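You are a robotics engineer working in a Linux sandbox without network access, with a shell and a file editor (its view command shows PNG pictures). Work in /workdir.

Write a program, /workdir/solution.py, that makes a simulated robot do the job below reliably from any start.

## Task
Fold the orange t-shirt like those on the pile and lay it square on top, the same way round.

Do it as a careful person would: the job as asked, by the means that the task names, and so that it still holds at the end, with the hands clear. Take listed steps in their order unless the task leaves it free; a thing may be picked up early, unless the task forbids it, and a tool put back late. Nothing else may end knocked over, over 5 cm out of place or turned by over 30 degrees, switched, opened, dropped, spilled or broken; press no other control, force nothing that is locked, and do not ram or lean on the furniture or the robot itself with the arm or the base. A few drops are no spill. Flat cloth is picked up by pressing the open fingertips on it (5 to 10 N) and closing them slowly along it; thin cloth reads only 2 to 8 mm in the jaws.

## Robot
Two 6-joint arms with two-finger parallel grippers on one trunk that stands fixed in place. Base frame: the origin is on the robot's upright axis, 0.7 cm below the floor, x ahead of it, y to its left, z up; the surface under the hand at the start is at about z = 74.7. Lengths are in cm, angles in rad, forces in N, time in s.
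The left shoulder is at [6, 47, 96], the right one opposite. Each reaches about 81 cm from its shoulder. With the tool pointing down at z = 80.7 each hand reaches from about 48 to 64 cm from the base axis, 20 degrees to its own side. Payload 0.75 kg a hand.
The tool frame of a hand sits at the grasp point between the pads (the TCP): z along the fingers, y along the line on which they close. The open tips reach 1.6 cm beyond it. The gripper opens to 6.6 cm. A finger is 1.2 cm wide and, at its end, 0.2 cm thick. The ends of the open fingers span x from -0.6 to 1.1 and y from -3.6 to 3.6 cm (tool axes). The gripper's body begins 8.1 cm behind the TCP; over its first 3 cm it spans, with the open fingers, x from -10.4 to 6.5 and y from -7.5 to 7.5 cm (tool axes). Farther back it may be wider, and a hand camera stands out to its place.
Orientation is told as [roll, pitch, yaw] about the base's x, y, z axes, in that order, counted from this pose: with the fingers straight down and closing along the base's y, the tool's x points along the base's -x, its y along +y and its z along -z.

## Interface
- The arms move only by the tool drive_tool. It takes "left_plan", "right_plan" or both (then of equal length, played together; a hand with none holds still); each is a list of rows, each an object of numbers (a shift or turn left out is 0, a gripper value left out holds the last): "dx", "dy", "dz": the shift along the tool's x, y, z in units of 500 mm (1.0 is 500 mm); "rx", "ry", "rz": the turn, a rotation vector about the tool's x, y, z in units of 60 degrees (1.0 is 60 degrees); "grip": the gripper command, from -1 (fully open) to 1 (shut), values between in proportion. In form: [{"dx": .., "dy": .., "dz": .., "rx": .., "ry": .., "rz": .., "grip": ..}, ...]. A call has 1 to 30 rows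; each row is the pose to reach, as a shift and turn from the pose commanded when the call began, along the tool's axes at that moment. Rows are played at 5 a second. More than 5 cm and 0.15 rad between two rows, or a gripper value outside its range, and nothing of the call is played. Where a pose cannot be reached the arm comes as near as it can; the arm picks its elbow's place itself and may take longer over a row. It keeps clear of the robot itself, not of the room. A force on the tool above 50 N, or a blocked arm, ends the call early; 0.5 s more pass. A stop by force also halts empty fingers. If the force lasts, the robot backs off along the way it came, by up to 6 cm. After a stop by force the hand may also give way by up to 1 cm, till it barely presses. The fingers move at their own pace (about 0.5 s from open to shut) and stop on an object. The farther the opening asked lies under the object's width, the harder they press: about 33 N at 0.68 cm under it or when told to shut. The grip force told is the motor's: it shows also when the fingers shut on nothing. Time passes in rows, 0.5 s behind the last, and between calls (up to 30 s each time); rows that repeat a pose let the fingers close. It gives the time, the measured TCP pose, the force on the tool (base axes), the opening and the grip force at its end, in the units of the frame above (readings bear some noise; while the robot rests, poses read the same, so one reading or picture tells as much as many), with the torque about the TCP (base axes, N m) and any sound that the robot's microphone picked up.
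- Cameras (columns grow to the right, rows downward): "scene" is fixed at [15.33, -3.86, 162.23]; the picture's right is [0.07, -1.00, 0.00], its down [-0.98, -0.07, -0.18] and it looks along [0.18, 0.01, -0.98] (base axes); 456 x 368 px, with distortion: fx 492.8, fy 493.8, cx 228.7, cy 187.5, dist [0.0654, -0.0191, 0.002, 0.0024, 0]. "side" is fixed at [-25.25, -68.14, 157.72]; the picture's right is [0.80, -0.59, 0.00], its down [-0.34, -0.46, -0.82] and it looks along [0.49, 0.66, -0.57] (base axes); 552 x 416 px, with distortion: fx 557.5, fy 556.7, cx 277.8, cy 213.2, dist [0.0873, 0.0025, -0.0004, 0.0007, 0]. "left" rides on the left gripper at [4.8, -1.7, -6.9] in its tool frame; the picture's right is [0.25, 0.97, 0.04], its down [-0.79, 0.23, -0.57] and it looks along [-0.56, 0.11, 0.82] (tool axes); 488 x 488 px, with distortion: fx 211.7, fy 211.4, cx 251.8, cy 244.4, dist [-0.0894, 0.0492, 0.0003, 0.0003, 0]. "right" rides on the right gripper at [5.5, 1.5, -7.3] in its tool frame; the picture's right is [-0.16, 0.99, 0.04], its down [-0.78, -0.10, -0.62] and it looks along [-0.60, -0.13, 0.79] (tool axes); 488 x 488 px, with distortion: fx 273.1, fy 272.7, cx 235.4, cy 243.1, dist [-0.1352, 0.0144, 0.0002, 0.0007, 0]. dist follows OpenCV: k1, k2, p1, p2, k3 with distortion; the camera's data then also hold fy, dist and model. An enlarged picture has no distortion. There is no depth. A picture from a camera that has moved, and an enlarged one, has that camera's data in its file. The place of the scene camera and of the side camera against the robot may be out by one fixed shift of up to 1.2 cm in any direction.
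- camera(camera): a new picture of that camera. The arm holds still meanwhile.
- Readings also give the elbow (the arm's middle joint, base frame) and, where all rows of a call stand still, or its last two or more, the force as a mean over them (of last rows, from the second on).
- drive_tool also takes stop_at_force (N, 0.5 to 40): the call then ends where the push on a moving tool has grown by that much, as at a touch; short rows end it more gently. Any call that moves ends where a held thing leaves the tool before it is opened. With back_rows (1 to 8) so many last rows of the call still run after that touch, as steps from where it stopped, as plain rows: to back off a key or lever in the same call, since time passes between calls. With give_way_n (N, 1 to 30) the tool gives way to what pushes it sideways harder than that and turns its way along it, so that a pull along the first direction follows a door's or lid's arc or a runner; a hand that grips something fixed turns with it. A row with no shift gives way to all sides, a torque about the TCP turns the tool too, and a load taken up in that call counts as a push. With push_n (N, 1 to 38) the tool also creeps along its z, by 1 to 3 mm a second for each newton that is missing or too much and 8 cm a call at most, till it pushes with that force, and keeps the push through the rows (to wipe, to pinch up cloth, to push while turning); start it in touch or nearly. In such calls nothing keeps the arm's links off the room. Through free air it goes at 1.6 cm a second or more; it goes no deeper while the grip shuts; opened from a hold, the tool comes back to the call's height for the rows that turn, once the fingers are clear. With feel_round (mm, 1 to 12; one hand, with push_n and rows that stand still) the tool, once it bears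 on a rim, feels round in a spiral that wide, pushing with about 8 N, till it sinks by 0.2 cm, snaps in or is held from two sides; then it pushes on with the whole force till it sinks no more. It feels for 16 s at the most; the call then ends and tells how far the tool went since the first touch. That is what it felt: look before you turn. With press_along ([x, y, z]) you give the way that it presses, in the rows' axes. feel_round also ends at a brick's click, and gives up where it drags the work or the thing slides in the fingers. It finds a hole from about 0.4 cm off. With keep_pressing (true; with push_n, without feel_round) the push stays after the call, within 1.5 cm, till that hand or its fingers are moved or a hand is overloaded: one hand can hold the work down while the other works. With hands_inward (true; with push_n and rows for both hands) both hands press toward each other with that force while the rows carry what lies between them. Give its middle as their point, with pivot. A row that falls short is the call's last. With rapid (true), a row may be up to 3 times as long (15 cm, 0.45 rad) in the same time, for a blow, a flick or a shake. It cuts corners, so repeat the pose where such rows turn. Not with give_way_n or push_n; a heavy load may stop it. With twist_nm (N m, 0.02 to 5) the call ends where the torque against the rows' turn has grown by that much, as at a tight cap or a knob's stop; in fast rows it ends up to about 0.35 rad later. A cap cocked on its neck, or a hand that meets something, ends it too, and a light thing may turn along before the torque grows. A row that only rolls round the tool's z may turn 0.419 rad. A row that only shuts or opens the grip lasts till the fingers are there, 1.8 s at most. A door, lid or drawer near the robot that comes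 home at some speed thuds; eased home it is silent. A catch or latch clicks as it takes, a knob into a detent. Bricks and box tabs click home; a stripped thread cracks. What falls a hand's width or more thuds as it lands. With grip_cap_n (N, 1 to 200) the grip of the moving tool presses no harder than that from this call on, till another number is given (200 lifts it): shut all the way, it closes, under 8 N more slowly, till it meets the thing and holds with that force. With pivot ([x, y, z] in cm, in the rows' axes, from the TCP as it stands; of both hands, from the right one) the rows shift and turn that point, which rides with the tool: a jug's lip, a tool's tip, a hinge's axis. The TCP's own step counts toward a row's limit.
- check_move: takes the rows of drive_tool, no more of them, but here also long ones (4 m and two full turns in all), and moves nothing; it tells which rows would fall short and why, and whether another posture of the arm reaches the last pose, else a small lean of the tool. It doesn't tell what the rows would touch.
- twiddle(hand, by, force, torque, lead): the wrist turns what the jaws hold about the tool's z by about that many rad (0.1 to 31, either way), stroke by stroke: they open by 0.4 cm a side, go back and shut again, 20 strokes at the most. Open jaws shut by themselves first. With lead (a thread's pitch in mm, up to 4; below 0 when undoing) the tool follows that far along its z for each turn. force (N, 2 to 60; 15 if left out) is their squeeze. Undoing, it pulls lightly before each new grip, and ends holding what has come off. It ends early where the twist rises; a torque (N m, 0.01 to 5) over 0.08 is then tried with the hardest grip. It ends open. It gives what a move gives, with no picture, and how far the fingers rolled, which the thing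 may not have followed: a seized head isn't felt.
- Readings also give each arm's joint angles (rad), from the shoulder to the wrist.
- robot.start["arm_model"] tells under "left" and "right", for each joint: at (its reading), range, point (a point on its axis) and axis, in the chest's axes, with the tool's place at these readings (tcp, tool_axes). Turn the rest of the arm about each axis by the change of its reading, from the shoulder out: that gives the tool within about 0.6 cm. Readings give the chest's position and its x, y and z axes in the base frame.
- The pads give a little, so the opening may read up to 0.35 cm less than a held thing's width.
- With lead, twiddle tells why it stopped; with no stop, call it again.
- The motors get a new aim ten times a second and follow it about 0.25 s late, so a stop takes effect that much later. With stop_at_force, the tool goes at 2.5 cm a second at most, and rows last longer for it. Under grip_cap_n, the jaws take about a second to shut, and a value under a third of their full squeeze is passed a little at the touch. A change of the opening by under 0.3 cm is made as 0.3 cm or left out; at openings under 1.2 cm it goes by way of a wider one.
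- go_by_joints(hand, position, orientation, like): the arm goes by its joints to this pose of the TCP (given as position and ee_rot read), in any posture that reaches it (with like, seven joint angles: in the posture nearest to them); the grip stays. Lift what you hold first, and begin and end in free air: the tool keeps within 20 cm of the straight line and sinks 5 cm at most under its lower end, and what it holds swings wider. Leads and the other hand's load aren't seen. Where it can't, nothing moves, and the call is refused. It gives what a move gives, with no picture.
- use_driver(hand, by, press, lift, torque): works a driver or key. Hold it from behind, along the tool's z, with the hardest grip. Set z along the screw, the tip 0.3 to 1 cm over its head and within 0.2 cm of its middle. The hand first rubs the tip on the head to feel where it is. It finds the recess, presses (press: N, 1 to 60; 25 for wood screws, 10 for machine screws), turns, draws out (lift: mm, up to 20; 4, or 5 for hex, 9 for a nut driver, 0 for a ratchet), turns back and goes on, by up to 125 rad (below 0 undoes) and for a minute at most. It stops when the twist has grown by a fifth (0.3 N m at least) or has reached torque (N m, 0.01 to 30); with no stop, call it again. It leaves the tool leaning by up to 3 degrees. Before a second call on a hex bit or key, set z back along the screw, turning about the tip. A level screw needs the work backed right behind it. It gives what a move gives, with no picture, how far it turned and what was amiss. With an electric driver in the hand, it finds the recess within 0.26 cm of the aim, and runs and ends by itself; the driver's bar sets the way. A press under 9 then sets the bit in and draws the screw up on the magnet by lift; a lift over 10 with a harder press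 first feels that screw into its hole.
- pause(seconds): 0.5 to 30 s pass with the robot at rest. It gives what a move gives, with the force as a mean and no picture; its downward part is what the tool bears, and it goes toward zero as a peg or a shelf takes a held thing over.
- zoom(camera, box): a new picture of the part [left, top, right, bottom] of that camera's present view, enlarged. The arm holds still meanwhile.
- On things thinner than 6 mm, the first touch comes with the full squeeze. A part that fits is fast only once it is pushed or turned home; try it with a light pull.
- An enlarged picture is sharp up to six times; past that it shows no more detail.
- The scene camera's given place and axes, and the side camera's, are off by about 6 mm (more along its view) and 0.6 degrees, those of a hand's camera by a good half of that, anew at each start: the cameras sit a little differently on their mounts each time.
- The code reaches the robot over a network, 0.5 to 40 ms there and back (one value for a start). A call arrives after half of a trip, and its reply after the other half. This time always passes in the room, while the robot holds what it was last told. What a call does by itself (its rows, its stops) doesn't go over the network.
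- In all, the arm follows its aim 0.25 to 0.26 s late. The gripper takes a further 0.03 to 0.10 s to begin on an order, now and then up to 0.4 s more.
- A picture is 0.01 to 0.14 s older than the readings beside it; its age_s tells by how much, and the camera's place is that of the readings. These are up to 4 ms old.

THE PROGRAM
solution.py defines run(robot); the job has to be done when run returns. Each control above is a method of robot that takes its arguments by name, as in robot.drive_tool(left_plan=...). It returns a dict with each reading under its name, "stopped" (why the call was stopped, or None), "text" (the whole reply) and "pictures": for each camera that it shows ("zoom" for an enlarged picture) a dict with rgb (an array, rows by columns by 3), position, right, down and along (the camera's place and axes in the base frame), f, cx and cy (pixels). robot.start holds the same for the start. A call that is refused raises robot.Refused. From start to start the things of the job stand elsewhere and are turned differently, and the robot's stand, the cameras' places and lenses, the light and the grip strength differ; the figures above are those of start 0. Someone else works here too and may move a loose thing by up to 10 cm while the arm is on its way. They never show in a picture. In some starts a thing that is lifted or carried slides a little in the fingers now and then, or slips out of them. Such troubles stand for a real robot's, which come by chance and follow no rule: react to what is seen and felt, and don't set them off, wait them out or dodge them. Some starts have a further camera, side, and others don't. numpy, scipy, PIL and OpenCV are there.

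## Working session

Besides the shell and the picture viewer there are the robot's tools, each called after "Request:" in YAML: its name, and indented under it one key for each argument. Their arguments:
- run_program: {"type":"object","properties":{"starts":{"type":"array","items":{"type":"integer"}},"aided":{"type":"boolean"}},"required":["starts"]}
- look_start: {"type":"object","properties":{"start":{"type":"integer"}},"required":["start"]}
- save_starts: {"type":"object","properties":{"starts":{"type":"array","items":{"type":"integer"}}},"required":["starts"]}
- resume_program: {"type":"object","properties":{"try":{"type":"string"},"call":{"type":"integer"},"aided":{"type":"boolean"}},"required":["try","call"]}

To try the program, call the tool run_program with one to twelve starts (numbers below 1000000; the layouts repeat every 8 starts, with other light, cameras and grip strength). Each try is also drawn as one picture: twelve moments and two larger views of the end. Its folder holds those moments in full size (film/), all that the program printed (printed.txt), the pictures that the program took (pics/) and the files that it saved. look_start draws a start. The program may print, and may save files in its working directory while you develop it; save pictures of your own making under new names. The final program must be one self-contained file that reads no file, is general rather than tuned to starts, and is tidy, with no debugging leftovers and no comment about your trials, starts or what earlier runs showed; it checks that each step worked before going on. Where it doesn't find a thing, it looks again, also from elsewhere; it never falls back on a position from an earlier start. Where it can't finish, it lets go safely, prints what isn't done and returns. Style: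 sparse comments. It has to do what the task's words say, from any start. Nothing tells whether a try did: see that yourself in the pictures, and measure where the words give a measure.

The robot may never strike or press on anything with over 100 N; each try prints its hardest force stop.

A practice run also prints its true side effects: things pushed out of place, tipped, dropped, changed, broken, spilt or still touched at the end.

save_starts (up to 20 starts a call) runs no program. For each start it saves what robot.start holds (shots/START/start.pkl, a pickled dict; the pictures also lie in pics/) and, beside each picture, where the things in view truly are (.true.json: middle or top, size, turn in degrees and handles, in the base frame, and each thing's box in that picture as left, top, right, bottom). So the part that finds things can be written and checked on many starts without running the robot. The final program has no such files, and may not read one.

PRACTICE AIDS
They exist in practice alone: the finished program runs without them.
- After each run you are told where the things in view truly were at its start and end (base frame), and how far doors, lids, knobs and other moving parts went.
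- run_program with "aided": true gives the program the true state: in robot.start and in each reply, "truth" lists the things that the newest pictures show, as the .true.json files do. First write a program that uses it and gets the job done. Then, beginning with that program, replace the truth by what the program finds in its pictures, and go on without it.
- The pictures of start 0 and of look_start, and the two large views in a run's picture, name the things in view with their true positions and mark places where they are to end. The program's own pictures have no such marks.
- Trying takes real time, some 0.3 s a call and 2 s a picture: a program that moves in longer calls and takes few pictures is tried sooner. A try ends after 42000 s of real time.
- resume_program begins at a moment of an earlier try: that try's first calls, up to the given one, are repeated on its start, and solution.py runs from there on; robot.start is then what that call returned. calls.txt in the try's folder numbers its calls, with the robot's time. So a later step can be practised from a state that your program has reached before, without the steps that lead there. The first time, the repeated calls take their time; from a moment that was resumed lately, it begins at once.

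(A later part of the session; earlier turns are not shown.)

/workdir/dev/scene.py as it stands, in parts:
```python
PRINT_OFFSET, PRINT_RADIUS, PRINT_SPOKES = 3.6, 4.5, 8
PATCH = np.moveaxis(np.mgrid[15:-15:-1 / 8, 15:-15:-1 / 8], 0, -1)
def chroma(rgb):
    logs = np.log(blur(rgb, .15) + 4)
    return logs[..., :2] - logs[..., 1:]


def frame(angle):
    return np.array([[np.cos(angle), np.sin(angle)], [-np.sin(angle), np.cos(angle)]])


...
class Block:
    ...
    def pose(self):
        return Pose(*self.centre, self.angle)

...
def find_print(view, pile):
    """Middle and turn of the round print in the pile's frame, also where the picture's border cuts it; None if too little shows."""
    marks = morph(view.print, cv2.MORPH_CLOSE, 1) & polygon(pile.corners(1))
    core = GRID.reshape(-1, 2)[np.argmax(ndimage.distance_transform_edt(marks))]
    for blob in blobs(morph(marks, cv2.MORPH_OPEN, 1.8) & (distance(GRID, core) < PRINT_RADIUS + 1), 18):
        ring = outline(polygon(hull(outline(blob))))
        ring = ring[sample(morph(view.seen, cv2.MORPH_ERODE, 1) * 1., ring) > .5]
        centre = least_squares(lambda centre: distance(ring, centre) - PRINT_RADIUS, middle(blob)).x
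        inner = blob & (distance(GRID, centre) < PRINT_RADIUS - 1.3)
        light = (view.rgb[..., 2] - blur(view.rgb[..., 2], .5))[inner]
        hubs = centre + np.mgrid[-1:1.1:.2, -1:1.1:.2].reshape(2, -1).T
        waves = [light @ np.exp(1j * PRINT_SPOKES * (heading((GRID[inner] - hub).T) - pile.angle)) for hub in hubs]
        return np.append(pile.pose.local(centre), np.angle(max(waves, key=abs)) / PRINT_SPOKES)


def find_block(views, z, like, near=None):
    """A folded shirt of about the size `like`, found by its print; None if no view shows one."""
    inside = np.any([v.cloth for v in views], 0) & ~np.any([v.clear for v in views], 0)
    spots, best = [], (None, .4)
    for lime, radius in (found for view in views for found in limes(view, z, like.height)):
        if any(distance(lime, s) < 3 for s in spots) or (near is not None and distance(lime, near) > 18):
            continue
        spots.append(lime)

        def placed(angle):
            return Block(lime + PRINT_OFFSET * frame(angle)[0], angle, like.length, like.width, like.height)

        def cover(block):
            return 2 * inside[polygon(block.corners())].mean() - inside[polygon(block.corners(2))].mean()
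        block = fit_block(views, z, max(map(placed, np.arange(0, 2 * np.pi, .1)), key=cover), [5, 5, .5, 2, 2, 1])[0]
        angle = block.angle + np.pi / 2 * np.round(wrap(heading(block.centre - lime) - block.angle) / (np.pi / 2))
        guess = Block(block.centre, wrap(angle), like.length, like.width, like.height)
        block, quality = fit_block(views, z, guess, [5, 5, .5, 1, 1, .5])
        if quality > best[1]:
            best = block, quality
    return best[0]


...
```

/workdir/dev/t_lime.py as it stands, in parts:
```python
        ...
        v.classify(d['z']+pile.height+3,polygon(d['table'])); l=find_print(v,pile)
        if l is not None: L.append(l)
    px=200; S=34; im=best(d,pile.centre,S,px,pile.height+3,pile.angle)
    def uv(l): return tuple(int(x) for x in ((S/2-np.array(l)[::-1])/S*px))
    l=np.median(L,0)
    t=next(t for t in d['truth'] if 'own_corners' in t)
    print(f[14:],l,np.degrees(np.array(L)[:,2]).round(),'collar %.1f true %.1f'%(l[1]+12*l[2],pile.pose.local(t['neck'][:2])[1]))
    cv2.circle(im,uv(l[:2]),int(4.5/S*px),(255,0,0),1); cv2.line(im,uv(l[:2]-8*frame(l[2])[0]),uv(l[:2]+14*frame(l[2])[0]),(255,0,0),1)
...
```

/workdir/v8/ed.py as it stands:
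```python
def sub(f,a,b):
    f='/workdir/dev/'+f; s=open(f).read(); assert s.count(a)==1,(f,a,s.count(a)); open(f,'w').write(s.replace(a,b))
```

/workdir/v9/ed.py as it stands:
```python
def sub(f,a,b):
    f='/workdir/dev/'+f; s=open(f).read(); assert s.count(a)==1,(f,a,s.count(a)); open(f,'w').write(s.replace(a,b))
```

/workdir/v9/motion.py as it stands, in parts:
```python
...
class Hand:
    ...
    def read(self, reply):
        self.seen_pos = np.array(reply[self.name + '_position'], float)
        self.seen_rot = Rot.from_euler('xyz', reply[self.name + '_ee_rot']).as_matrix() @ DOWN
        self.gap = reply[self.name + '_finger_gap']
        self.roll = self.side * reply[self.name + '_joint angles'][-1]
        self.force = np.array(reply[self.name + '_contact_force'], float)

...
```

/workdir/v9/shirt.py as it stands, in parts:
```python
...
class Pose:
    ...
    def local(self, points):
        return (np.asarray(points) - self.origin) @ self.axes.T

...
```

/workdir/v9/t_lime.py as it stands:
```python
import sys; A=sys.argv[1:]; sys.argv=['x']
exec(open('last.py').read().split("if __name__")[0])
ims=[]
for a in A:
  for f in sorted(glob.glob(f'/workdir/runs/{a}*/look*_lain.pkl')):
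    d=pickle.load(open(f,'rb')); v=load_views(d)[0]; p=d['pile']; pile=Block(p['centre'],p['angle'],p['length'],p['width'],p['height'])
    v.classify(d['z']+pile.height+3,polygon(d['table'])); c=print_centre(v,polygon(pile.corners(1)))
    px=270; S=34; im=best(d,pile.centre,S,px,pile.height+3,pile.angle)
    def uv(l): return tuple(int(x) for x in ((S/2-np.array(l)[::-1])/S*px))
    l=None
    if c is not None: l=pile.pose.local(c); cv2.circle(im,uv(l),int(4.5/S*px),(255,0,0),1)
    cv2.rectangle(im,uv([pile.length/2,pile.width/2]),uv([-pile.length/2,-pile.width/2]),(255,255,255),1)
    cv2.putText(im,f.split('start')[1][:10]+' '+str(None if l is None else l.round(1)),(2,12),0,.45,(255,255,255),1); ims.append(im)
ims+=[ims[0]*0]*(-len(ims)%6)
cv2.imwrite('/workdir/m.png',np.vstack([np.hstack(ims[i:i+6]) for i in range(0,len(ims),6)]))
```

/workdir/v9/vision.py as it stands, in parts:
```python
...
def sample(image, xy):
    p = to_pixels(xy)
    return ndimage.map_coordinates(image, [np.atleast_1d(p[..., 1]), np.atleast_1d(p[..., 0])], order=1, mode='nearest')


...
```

View /workdir/m.png

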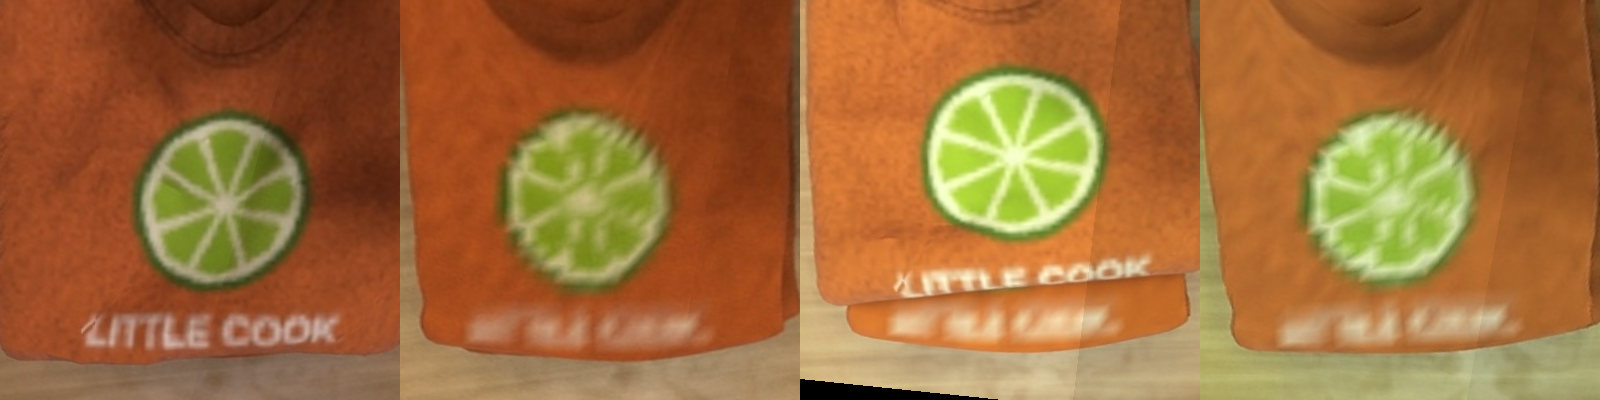

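```bash
cd /workdir/dev; PYTHONPATH=. python3 - <<'E'
from ed import sub
sub('scene.py','3.6, 4.5, 8','3.6, 4.5, 9')
sub('scene.py',"- pile.angle)) for hub in hubs]","- pile.angle + np.pi / 2)) for hub in hubs]")
E
python3 t_lime.py top 054 055 | cut -c1-150; cp ../m.png ../m1.png;  python3 t_lime.py lain 054 055;  python3 -c "
import cv2,numpy as np
cv2.imwrite('/workdir/m.png',np.vstack([cv2.imread('/workdir/m.png'),cv2.imread('/workdir/m1.png')]))"
```

```text
054_start133/look41_top.pkl [-3.81  0.68 -0.28] [-16. -18. -16. -14.] collar -2.7 true 0.7
054_start134/look58_top.pkl [-4.54  0.    0.02] [1. 1. 4. 3. 1.] collar 0.3 true 0.6
054_start136/look34_top.pkl [-3.65 -1.04 -0.11] [-6. -7. -6. -6.] collar -2.3 true -2.3
054_start137/look38_top.pkl [-4.07 -0.34  0.12] [ 4.  9. 10. -2.] collar 1.1 true 1.4
054_start138/look45_top.pkl [-4.89 -0.12  0.17] [ 15.  10. -10.  10. -10.] collar 1.9 true -0.4
054_start139/look34_top.pkl [-5.27  0.42  0.05] [2. 3. 1. 4. 3.] collar 1.0 true -2.4
054_start140/look31_top.pkl [-4.1   0.43 -0.16] [-19. -13.   6.  -6.] collar -1.5 true 0.8
054_start142/look44_top.pkl [-4.16 -0.32 -0.  ] [-19.  -0.   7.  -5.   9.] collar -0.3 true -1.1
054_start143/look34_top.pkl [-4.98 -0.11 -0.04] [  9.  20. -18. -20.  -2.] collar -0.6 true 2.3
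055_start144/look42_top.pkl [-4.08 -0.39 -0.19] [-10.  -7. -14. -12.  16. -12.] collar -2.7 true 0.8
055_start144/look46_top.pkl [-4.08  0.04  0.2 ] [ 14. -20.  12.  19.  12.  -7.] collar 2.5 true 1.8
055_start144/look50_top.pkl [-4.19  0.78  0.03] [-15.   2.  19.   1.  19.  -5.] collar 1.1 true 2.1
055_start145/look41_top.pkl [-3.94  1.33  0.1 ] [ 6.  9.  5. -6.] collar 2.5 true 3.2
055_start145/look45_top.pkl [-3.9   2.07  0.25] [15. 14. 17. -2.] collar 5.1 true 4.5
055_start145/look49_top.pkl [-3.89  3.03 -0.15] [ 19.   6. -16. -17.  -8.] collar 1.3 true 4.6
055_start147/look35_top.pkl [-2.79 -1.14  0.18] [13. 11. 10. 10.] collar 1.1 true -1.4
055_start147/look39_top.pkl [-2.46 -1.13 -0.17] [ -6. -10.  -9. -11.] collar -3.1 true -1.2
055_start147/look43_top.pkl [-2.6  -1.67 -0.24] [-14.   8. -14. -13.] collar -4.5 true -1.1
055_start149/look41_top.pkl [-1.32 -1.23 -0.05] [-3. -1. -3. -3. -4.] collar -1.9 true -0.2
055_start149/look45_top.pkl [-1.2  -0.99 -0.09] [-4. -5. -7. -1. -6. -5.] collar -2.0 true 0.1
055_start149/look49_top.pkl [-1.3  -0.55 -0.07] [ -4. -11.  -4.   0.  -2.  -4.] collar -1.4 true 0.2
055_start151/look38_top.pkl [-3.93  1.57 -0.12] [ -9. -11.  -7.  -7.  -7.] collar 0.1 true 5.2
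055_start151/look42_top.pkl [-4.01  2.63  0.2 ] [-7. 11. 19. 19.  4.] collar 5.0 true 7.3
055_start151/look46_top.pkl [-4.45  3.52  0.19] [14. 11. 11. 11. 11.] collar 5.8 true 7.6
055_start154/look42_top.pkl [-3.81  1.18  0.19] [-7.  9. 13.  9. 13. 14.] collar 3.5 true 0.4
055_start154/look46_top.pkl [-3.54  1.19  0.17] [-8.  9. 10.  9. 10. 14.] collar 3.2 true 0.8
055_start154/look50_top.pkl [-3.51  1.33  0.03] [-7. -7. 10. -7. 10. 12.] collar 1.7 true 1.2
055_start155/look38_top.pkl [-3.91 -0.47  0.05] [  2.   1.   3. -11.   3.  19.] collar 0.1 true -2.7
055_start155/look42_top.pkl [-3.5  -0.64  0.06] [1. 3. 3. 3. 4. 6.] collar 0.0 true -2.4
055_start155/look46_top.pkl [-3.67 -0.33  0.1 ] [  7.   6.   6.   6.   7. -16.] collar 0.9 true -2.1
054_start133/look26_lain.pkl [-4.04 -0.18 -0.2 ] [-12.] collar -2.6 true 1.4
054_start133/look30_lain.pkl [-2.    0.09 -0.23] [-13.] collar -2.7 true 1.2
054_start133/look34_lain.pkl [-4.17  0.77 -0.27] [-16.] collar -2.5 true 1.5
054_start134/look47_lain.pkl [-8.34  1.35 -0.06] [-4.] collar 0.6 true 0.9
054_start134/look51_lain.pkl [-4.56  0.03  0.04] [2.] collar 0.5 true 0.5
054_start136/look27_lain.pkl [-4.32 -0.91 -0.05] [-3.] collar -1.5 true -1.5
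054_start137/look27_lain.pkl [-5.51 -0.55  0.08] [5.] collar 0.4 true 1.6
054_start137/look31_lain.pkl [-4.27 -0.29  0.05] [3.] collar 0.3 true 1.6
054_start138/look30_lain.pkl [-4.25  0.98  0.21] [12.] collar 3.5 true -0.2
054_start138/look34_lain.pkl [-4.08 -1.23 -0.32] [-18.] collar -5.1 true 0.0
054_start138/look38_lain.pkl [-4.81 -0.08  0.28] [16.] collar 3.3 true -0.1
054_start139/look27_lain.pkl [-5.11  0.29  0.19] [11.] collar 2.5 true -1.7
054_start140/look24_lain.pkl [-4.45 -1.63 -0.05] [-3.] collar -2.2 true 0.3
054_start142/look33_lain.pkl [-5.96  0.29 -0.32] [-18.] collar -3.5 true -0.2
054_start142/look37_lain.pkl [-4.57 -0.13 -0.05] [-3.] collar -0.7 true -0.2
054_start143/look27_lain.pkl [-5.43 -0.2   0.13] [7.] collar 1.3 true 2.7
055_start144/look27_lain.pkl [-3.67  0.46 -0.28] [-16.] collar -2.9 true 2.1
055_start144/look31_lain.pkl [-1.14  0.   -0.21] [-12.] collar -2.5 true 1.7
055_start144/look35_lain.pkl [-4.54 -0.39 -0.14] [-8.] collar -2.1 true 1.7
055_start145/look30_lain.pkl [-4.61 -0.73  0.28] [16.] collar 2.6 true 3.3
055_start145/look34_lain.pkl [-3.79  1.35  0.11] [6.] collar 2.7 true 3.5
055_start147/look24_lain.pkl [-1.45 -0.83  0.28] [16.] collar 2.5 true -1.1
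055_start147/look28_lain.pkl [-2.63 -1.06 -0.06] [-3.] collar -1.8 true -0.7
055_start149/look26_lain.pkl [-2.54 -1.75 -0.13] [-8.] collar -3.3 true 0.8
055_start149/look30_lain.pkl [-4.46 -0.79  0.06] [4.] collar -0.0 true 0.8
055_start149/look34_lain.pkl [-1.68 -1.04 -0.12] [-7.] collar -2.5 true 0.6
055_start151/look27_lain.pkl [-3.7  -1.31  0.15] [9.] collar 0.5 true 3.2
055_start151/look31_lain.pkl [-4.18  1.69  0.29] [17.] collar 5.2 true 4.6
055_start154/look31_lain.pkl [-1.86  3.23 -0.14] [-8.] collar 1.5 true 0.9
055_start154/look35_lain.pkl [-4.33  1.31 -0.08] [-4.] collar 0.4 true 0.3
055_start155/look27_lain.pkl [-2.65  0.37 -0.23] [-13.] collar -2.4 true -1.9
055_start155/look31_lain.pkl [-4.19 -0.31 -0.14] [-8.] collar -1.9 true -1.8
```

View /workdir/m.png

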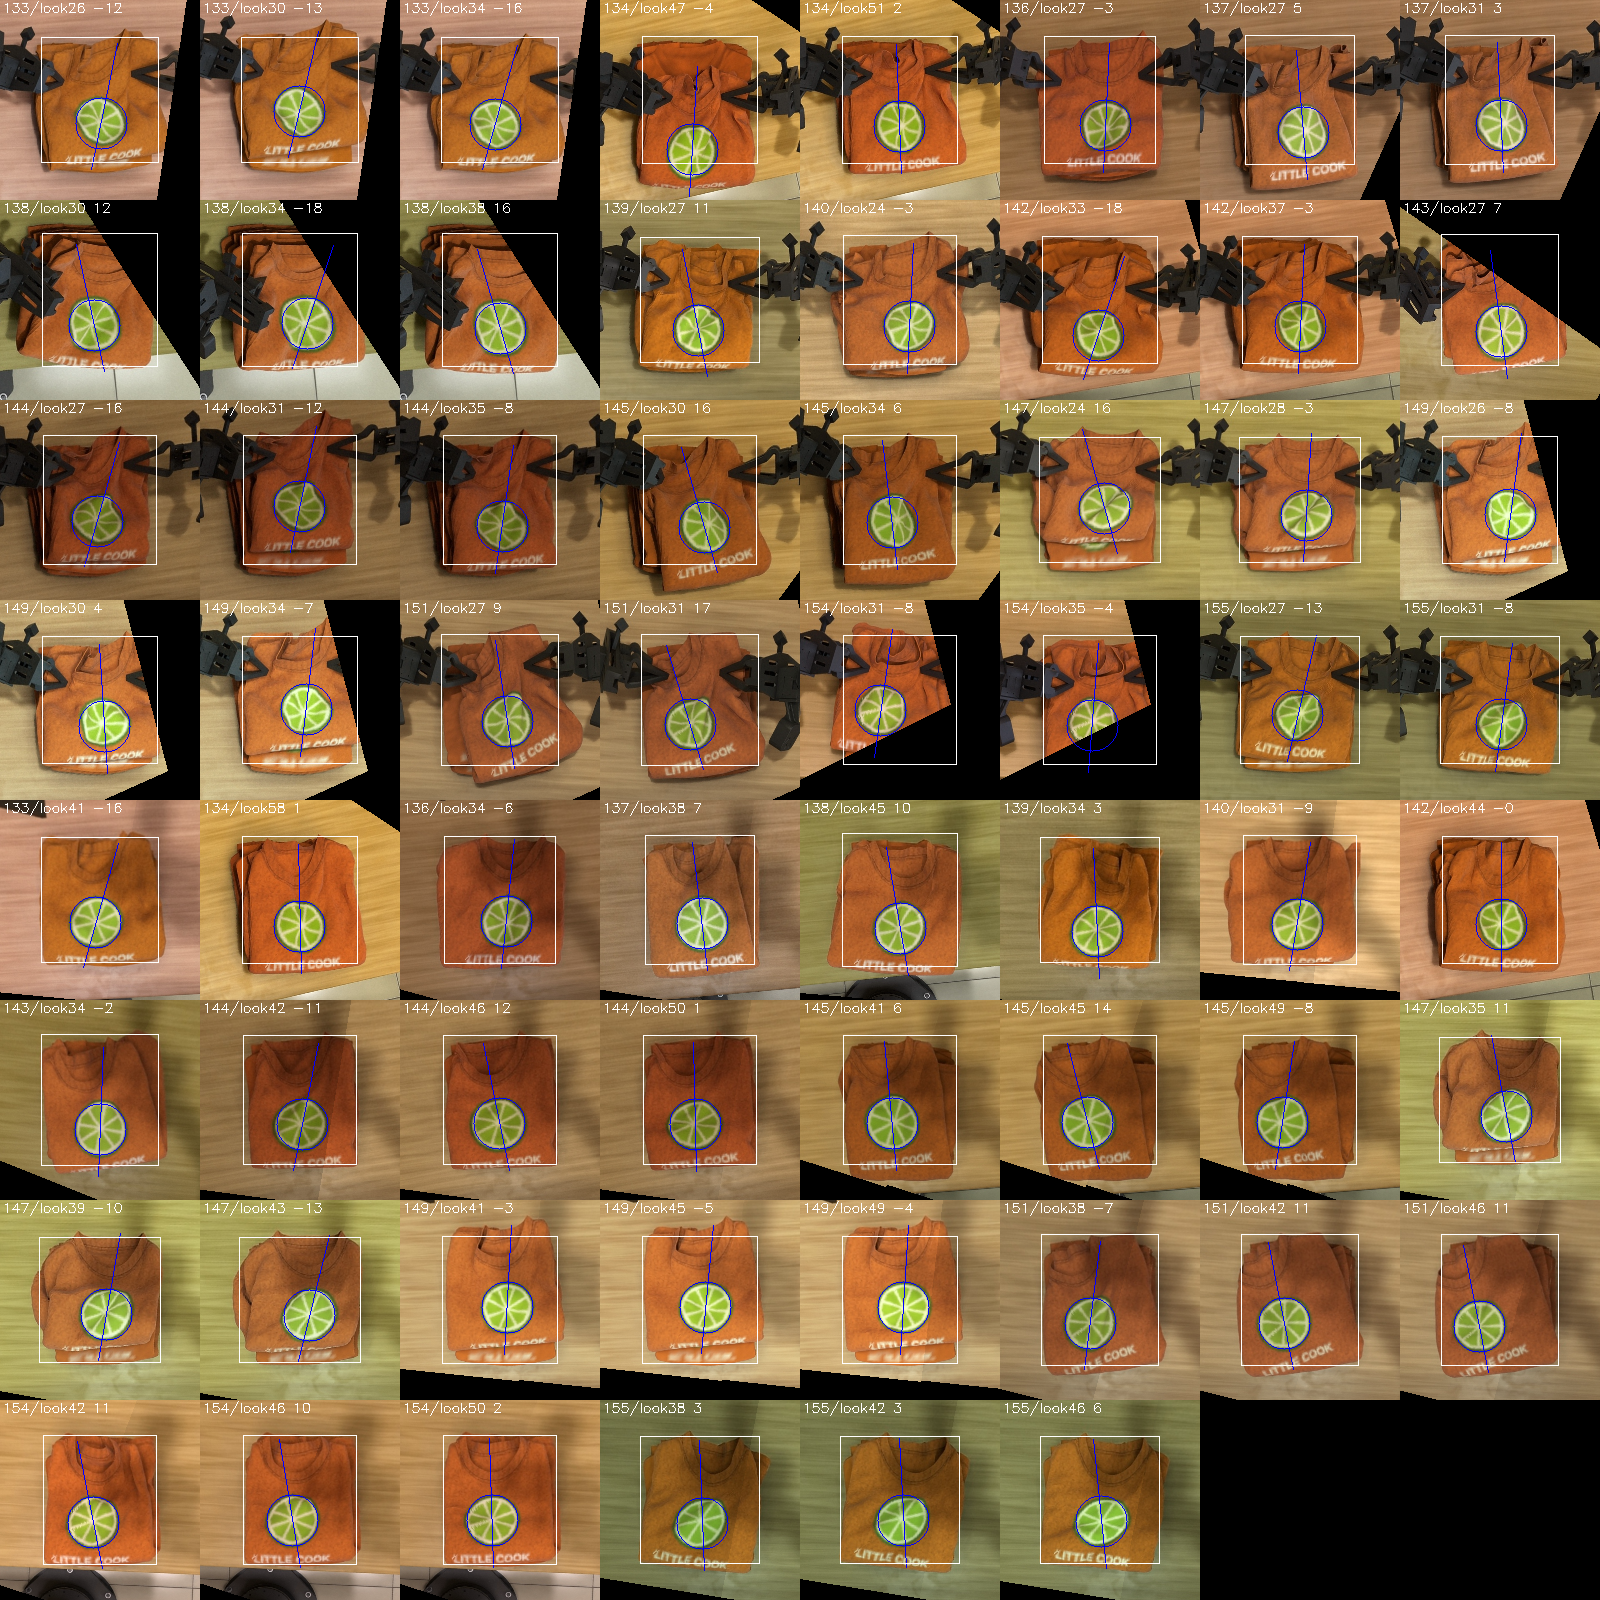

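```bash
cd /workdir/dev; grep -n "def sample" -A4 vision.py; PYTHONPATH=. python3 - <<'E'
from ed import sub
s=open('scene.py').read(); a=s.index("        inner = blob & (distance"); b=s.index("\n\ndef find_block")
s=s[:a]+'''        red, line = chroma(view.rgb)[..., 0], np.outer(np.arange(-6, 6.1, .2), [0, 1])

        def contrast(spin, behind):
            plain, lettered = (sample(red, centre + (line - [back, 0]) @ frame(pile.angle + spin)) for back in (behind - .5, behind + .4))
            return np.clip(plain - lettered, -.15, .15).sum()
        spins, places = np.arange(-.6, .61, .02), np.arange(4.8, 6.5, .2)
        scores = ndimage.gaussian_filter1d([max(contrast(spin, behind) for behind in places) for spin in spins], 2)
        return np.append(pile.pose.local(centre), spins[np.argmax(scores)] if scores.max() > 4.5 else np.nan), scores.max()
'''+s[b:]
open('scene.py','w').write(s)
E
sed -i 's/L.append(l)/L.append(np.append(*l))/; s/l=np.median(L,0)/l=np.nan_to_num(np.nanmedian(L,0))/; s/np.degrees(np.array(L)\[:,2\]).round(),/np.degrees(np.array(L)[:,2]).round(),np.array(L)[:,3].round(1),/' t_lime.py
python3 t_lime.py top 054 055 2>/dev/null| cut -c10-150; cp ../m.png ../m1.png;  python3 t_lime.py lain 054 055 2>/dev/null | cut -c10-;  python3 -c "
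import cv2,numpy as np
cv2.imwrite('/workdir/m.png',np.vstack([cv2.imread('/workdir/m.png'),cv2.imread('/workdir/m1.png')]))"
```

```text
15:def sample(image, xy):
16-    p = to_pixels(xy)
17-    return ndimage.map_coordinates(image, [np.atleast_1d(p[..., 1]), np.atleast_1d(p[..., 0])], order=1, mode='nearest')
18-
19-
133/look41_top.pkl [-3.81  0.68  0.02  8.78] [ 1.  1.  2. nan] [8.7 8.9 8.9 2.4] collar 0.9 true 0.7
134/look58_top.pkl [-4.54  0.    0.08  8.98] [ 5.  5.  5. nan nan] [9.  9.  9.  2.8 2.9] collar 1.0 true 0.6
136/look34_top.pkl [-3.65 -1.04  0.    8.91] [  2.   0.   0. -14.] [8.8 8.9 8.9 9.1] collar -1.0 true -2.3
137/look38_top.pkl [-4.07 -0.34  0.14  8.71] [ 8.  8.  8. nan] [8.7 8.8 8.7 2.8] collar 1.3 true 1.4
138/look45_top.pkl [-4.89 -0.12 -0.1   8.87] [-5. -6. -6. 26. -6.] [8.8 8.7 8.9 9.  8.9] collar -1.3 true -0.4
139/look34_top.pkl [-5.27  0.42 -0.1   9.04] [-6. -6. -6. -6. nan] [8.7 9.  9.1 9.1 2.7] collar -0.8 true -2.4
140/look31_top.pkl [-4.1   0.43 -0.01  8.73] [-1. -2.  0.  0.] [8.7 5.5 8.8 8.8] collar 0.3 true 0.8
142/look44_top.pkl [-4.16 -0.32 -0.08  8.9 ] [-5. -8. -5. nan -3.] [8.9 6.4 8.9 1.4 9. ] collar -1.3 true -1.1
143/look34_top.pkl [-4.98 -0.11  0.22  9.09] [13.  8. 13. 13. nan] [9.1 4.6 9.1 9.1 1.7] collar 2.5 true 2.3
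144/look42_top.pkl [-4.08 -0.39  0.1   8.95] [ 5.  6.  6. 24.  6. nan] [8.9 9.  9.  6.7 9.  2.6] collar 0.8 true 0.8
144/look46_top.pkl [-4.08  0.04  0.12  9.  ] [ 6.  7.  7. 24.  7. nan] [9.  9.  9.  6.5 9.  2.6] collar 1.5 true 1.8
144/look50_top.pkl [-4.19  0.78  0.16  8.93] [ 9.  9.  9. 23.  9. nan] [9.  8.9 9.1 7.5 9.  2.5] collar 2.7 true 2.1
145/look41_top.pkl [-3.94  1.33  0.14  8.79] [ 8.  8.  8. nan] [8.9 8.8 8.8 1.5] collar 3.0 true 3.2
145/look45_top.pkl [-3.9   2.07  0.18  8.88] [11. 10. 10. nan] [8.9 8.9 8.9 1.4] collar 4.2 true 4.5
145/look49_top.pkl [-3.89  3.03  0.2   8.71] [13. nan 11. 11. nan] [8.9 3.3 8.7 8.8 1.2] collar 5.4 true 4.6
147/look35_top.pkl [-2.79 -1.14  0.06  6.76] [ 3.  5.  3. -9.] [7.  6.5 6.2 9.1] collar -0.4 true -1.4
147/look39_top.pkl [-2.46 -1.13  0.07  6.71] [ 3.  5.  6. -9.] [7.6 5.9 5.7 9.1] collar -0.3 true -1.2
147/look43_top.pkl [-2.6  -1.67 -0.05  6.56] [ 1.  1. -7. -9.] [6.9 6.2 5.7 9.1] collar -2.3 true -1.1
149/look41_top.pkl [-1.32 -1.23  0.08  8.82] [ 5.  1.  5.  5. nan] [8.8 5.6 9.  8.9 1.9] collar -0.3 true -0.2
149/look45_top.pkl [-1.2  -0.99  0.09  7.41] [ 5.  3.  6. nan  6. nan] [8.9 5.9 8.9 1.5 9.  1.9] collar 0.1 true 0.1
149/look49_top.pkl [-1.3  -0.55  0.06  7.47] [ 3.  3.  3. nan  3. nan] [8.8 6.1 8.9 1.4 8.9 1.8] collar 0.2 true 0.2
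151/look38_top.pkl [-3.93  1.57  0.34  8.67] [19. nan 19. 21. nan] [8.7 2.8 8.7 8.7 4. ] collar 5.7 true 5.2
151/look42_top.pkl [-4.01  2.63  0.4   8.83] [23. nan 23. 23. nan] [8.8 3.1 8.9 8.9 4.3] collar 7.4 true 7.3
151/look46_top.pkl [-4.45  3.52  0.4   8.86] [24. nan 23. 23. nan] [8.9 3.4 8.9 8.9 3.7] collar 8.3 true 7.6
154/look42_top.pkl [-3.81  1.18 -0.02  8.84] [ nan  -1.  -1.   0.  -1. -17.] [1.8 8.9 8.9 8.8 8.9 6.1] collar 0.9 true 0.4
154/look46_top.pkl [-3.54  1.19  0.    8.93] [ nan   0.   0.   0.   0. -16.] [1.9 8.9 8.9 8.8 8.9 9.1] collar 1.2 true 0.8
154/look50_top.pkl [-3.51  1.33  0.02  8.9 ] [ nan   2.   1.   1.   1. -16.] [1.9 8.9 8.9 8.8 8.9 9.1] collar 1.6 true 1.2
155/look38_top.pkl [-3.91 -0.47 -0.18  8.7 ] [-10. -10. -10.  24. -10.  nan] [8.7 8.6 8.8 9.  8.7 1.5] collar -2.6 true -2.7
155/look42_top.pkl [-3.5  -0.64 -0.18  8.68] [-10. -10. -10.  24. -10.  nan] [8.6 8.7 8.7 9.1 8.7 1.7] collar -2.8 true -2.4
155/look46_top.pkl [-3.67 -0.33 -0.12  8.58] [-8. -8. -7. 24. -7. nan] [8.6 8.6 8.5 9.  8.5 1.7] collar -1.8 true -2.1
133/look26_lain.pkl [-4.04 -0.18  0.1   8.68] [6.] [8.7] collar 1.0 true 1.4
133/look30_lain.pkl [-2.    0.09  0.1   8.74] [6.] [8.7] collar 1.3 true 1.2
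133/look34_lain.pkl [-4.17  0.77  0.04  8.73] [2.] [8.7] collar 1.2 true 1.5
134/look47_lain.pkl [-8.34  1.35  0.04  9.03] [2.] [9.] collar 1.8 true 0.9
134/look51_lain.pkl [-4.56  0.03  0.1   8.97] [6.] [9.] collar 1.2 true 0.5
136/look27_lain.pkl [-4.32 -0.91  0.08  8.7 ] [5.] [8.7] collar 0.0 true -1.5
137/look27_lain.pkl [-5.51 -0.55  0.14  8.67] [8.] [8.7] collar 1.1 true 1.6
137/look31_lain.pkl [-4.27 -0.29  0.14  8.65] [8.] [8.6] collar 1.4 true 1.6
138/look30_lain.pkl [-4.25  0.98 -0.16  8.98] [-9.] [9.] collar -0.9 true -0.2
138/look34_lain.pkl [-4.08 -1.23  0.02  8.7 ] [1.] [8.7] collar -1.0 true 0.0
138/look38_lain.pkl [-4.81 -0.08 -0.06  8.68] [-3.] [8.7] collar -0.8 true -0.1
139/look27_lain.pkl [-5.11  0.29 -0.06  8.48] [-3.] [8.5] collar -0.4 true -1.7
140/look24_lain.pkl [-4.45 -1.63  0.06  8.64] [3.] [8.6] collar -0.9 true 0.3
142/look33_lain.pkl [-5.96  0.29 -0.08  8.88] [-5.] [8.9] collar -0.7 true -0.2
142/look37_lain.pkl [-4.57 -0.13 -0.04  8.89] [-2.] [8.9] collar -0.6 true -0.2
143/look27_lain.pkl [-5.43 -0.2   0.24  9.11] [14.] [9.1] collar 2.7 true 2.7
144/look27_lain.pkl [-3.67  0.46  0.08  9.01] [5.] [9.] collar 1.4 true 2.1
144/look31_lain.pkl [-1.14  0.    0.1   8.99] [6.] [9.] collar 1.2 true 1.7
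144/look35_lain.pkl [-4.54 -0.39  0.12  8.95] [7.] [9.] collar 1.1 true 1.7
145/look30_lain.pkl [-4.61 -0.73  0.3   8.85] [17.] [8.9] collar 2.9 true 3.3
145/look34_lain.pkl [-3.79  1.35  0.16  8.88] [9.] [8.9] collar 3.3 true 3.5
147/look24_lain.pkl [-1.45 -0.83  0.02  8.11] [1.] [8.1] collar -0.6 true -1.1
147/look28_lain.pkl [-2.63 -1.06  0.08  7.82] [5.] [7.8] collar -0.1 true -0.7
149/look26_lain.pkl [-2.54 -1.75  0.16  8.81] [9.] [8.8] collar 0.2 true 0.8
149/look30_lain.pkl [-4.46 -0.79  0.08  8.88] [5.] [8.9] collar 0.2 true 0.8
149/look34_lain.pkl [-1.68 -1.04  0.12  8.91] [7.] [8.9] collar 0.4 true 0.6
151/look27_lain.pkl [-3.7  -1.31  0.52  8.81] [30.] [8.8] collar 4.9 true 3.2
151/look31_lain.pkl [-4.18  1.69  0.34  8.51] [19.] [8.5] collar 5.8 true 4.6
154/look31_lain.pkl [-1.86  3.23  0.46  9.12] [26.] [9.1] collar 8.8 true 0.9
154/look35_lain.pkl [-4.33  1.31  0.    1.63] [nan] [1.6] collar 1.3 true 0.3
155/look27_lain.pkl [-2.65  0.37 -0.12  8.27] [-7.] [8.3] collar -1.1 true -1.9
155/look31_lain.pkl [-4.19 -0.31 -0.12  8.49] [-7.] [8.5] collar -1.8 true -1.8
```

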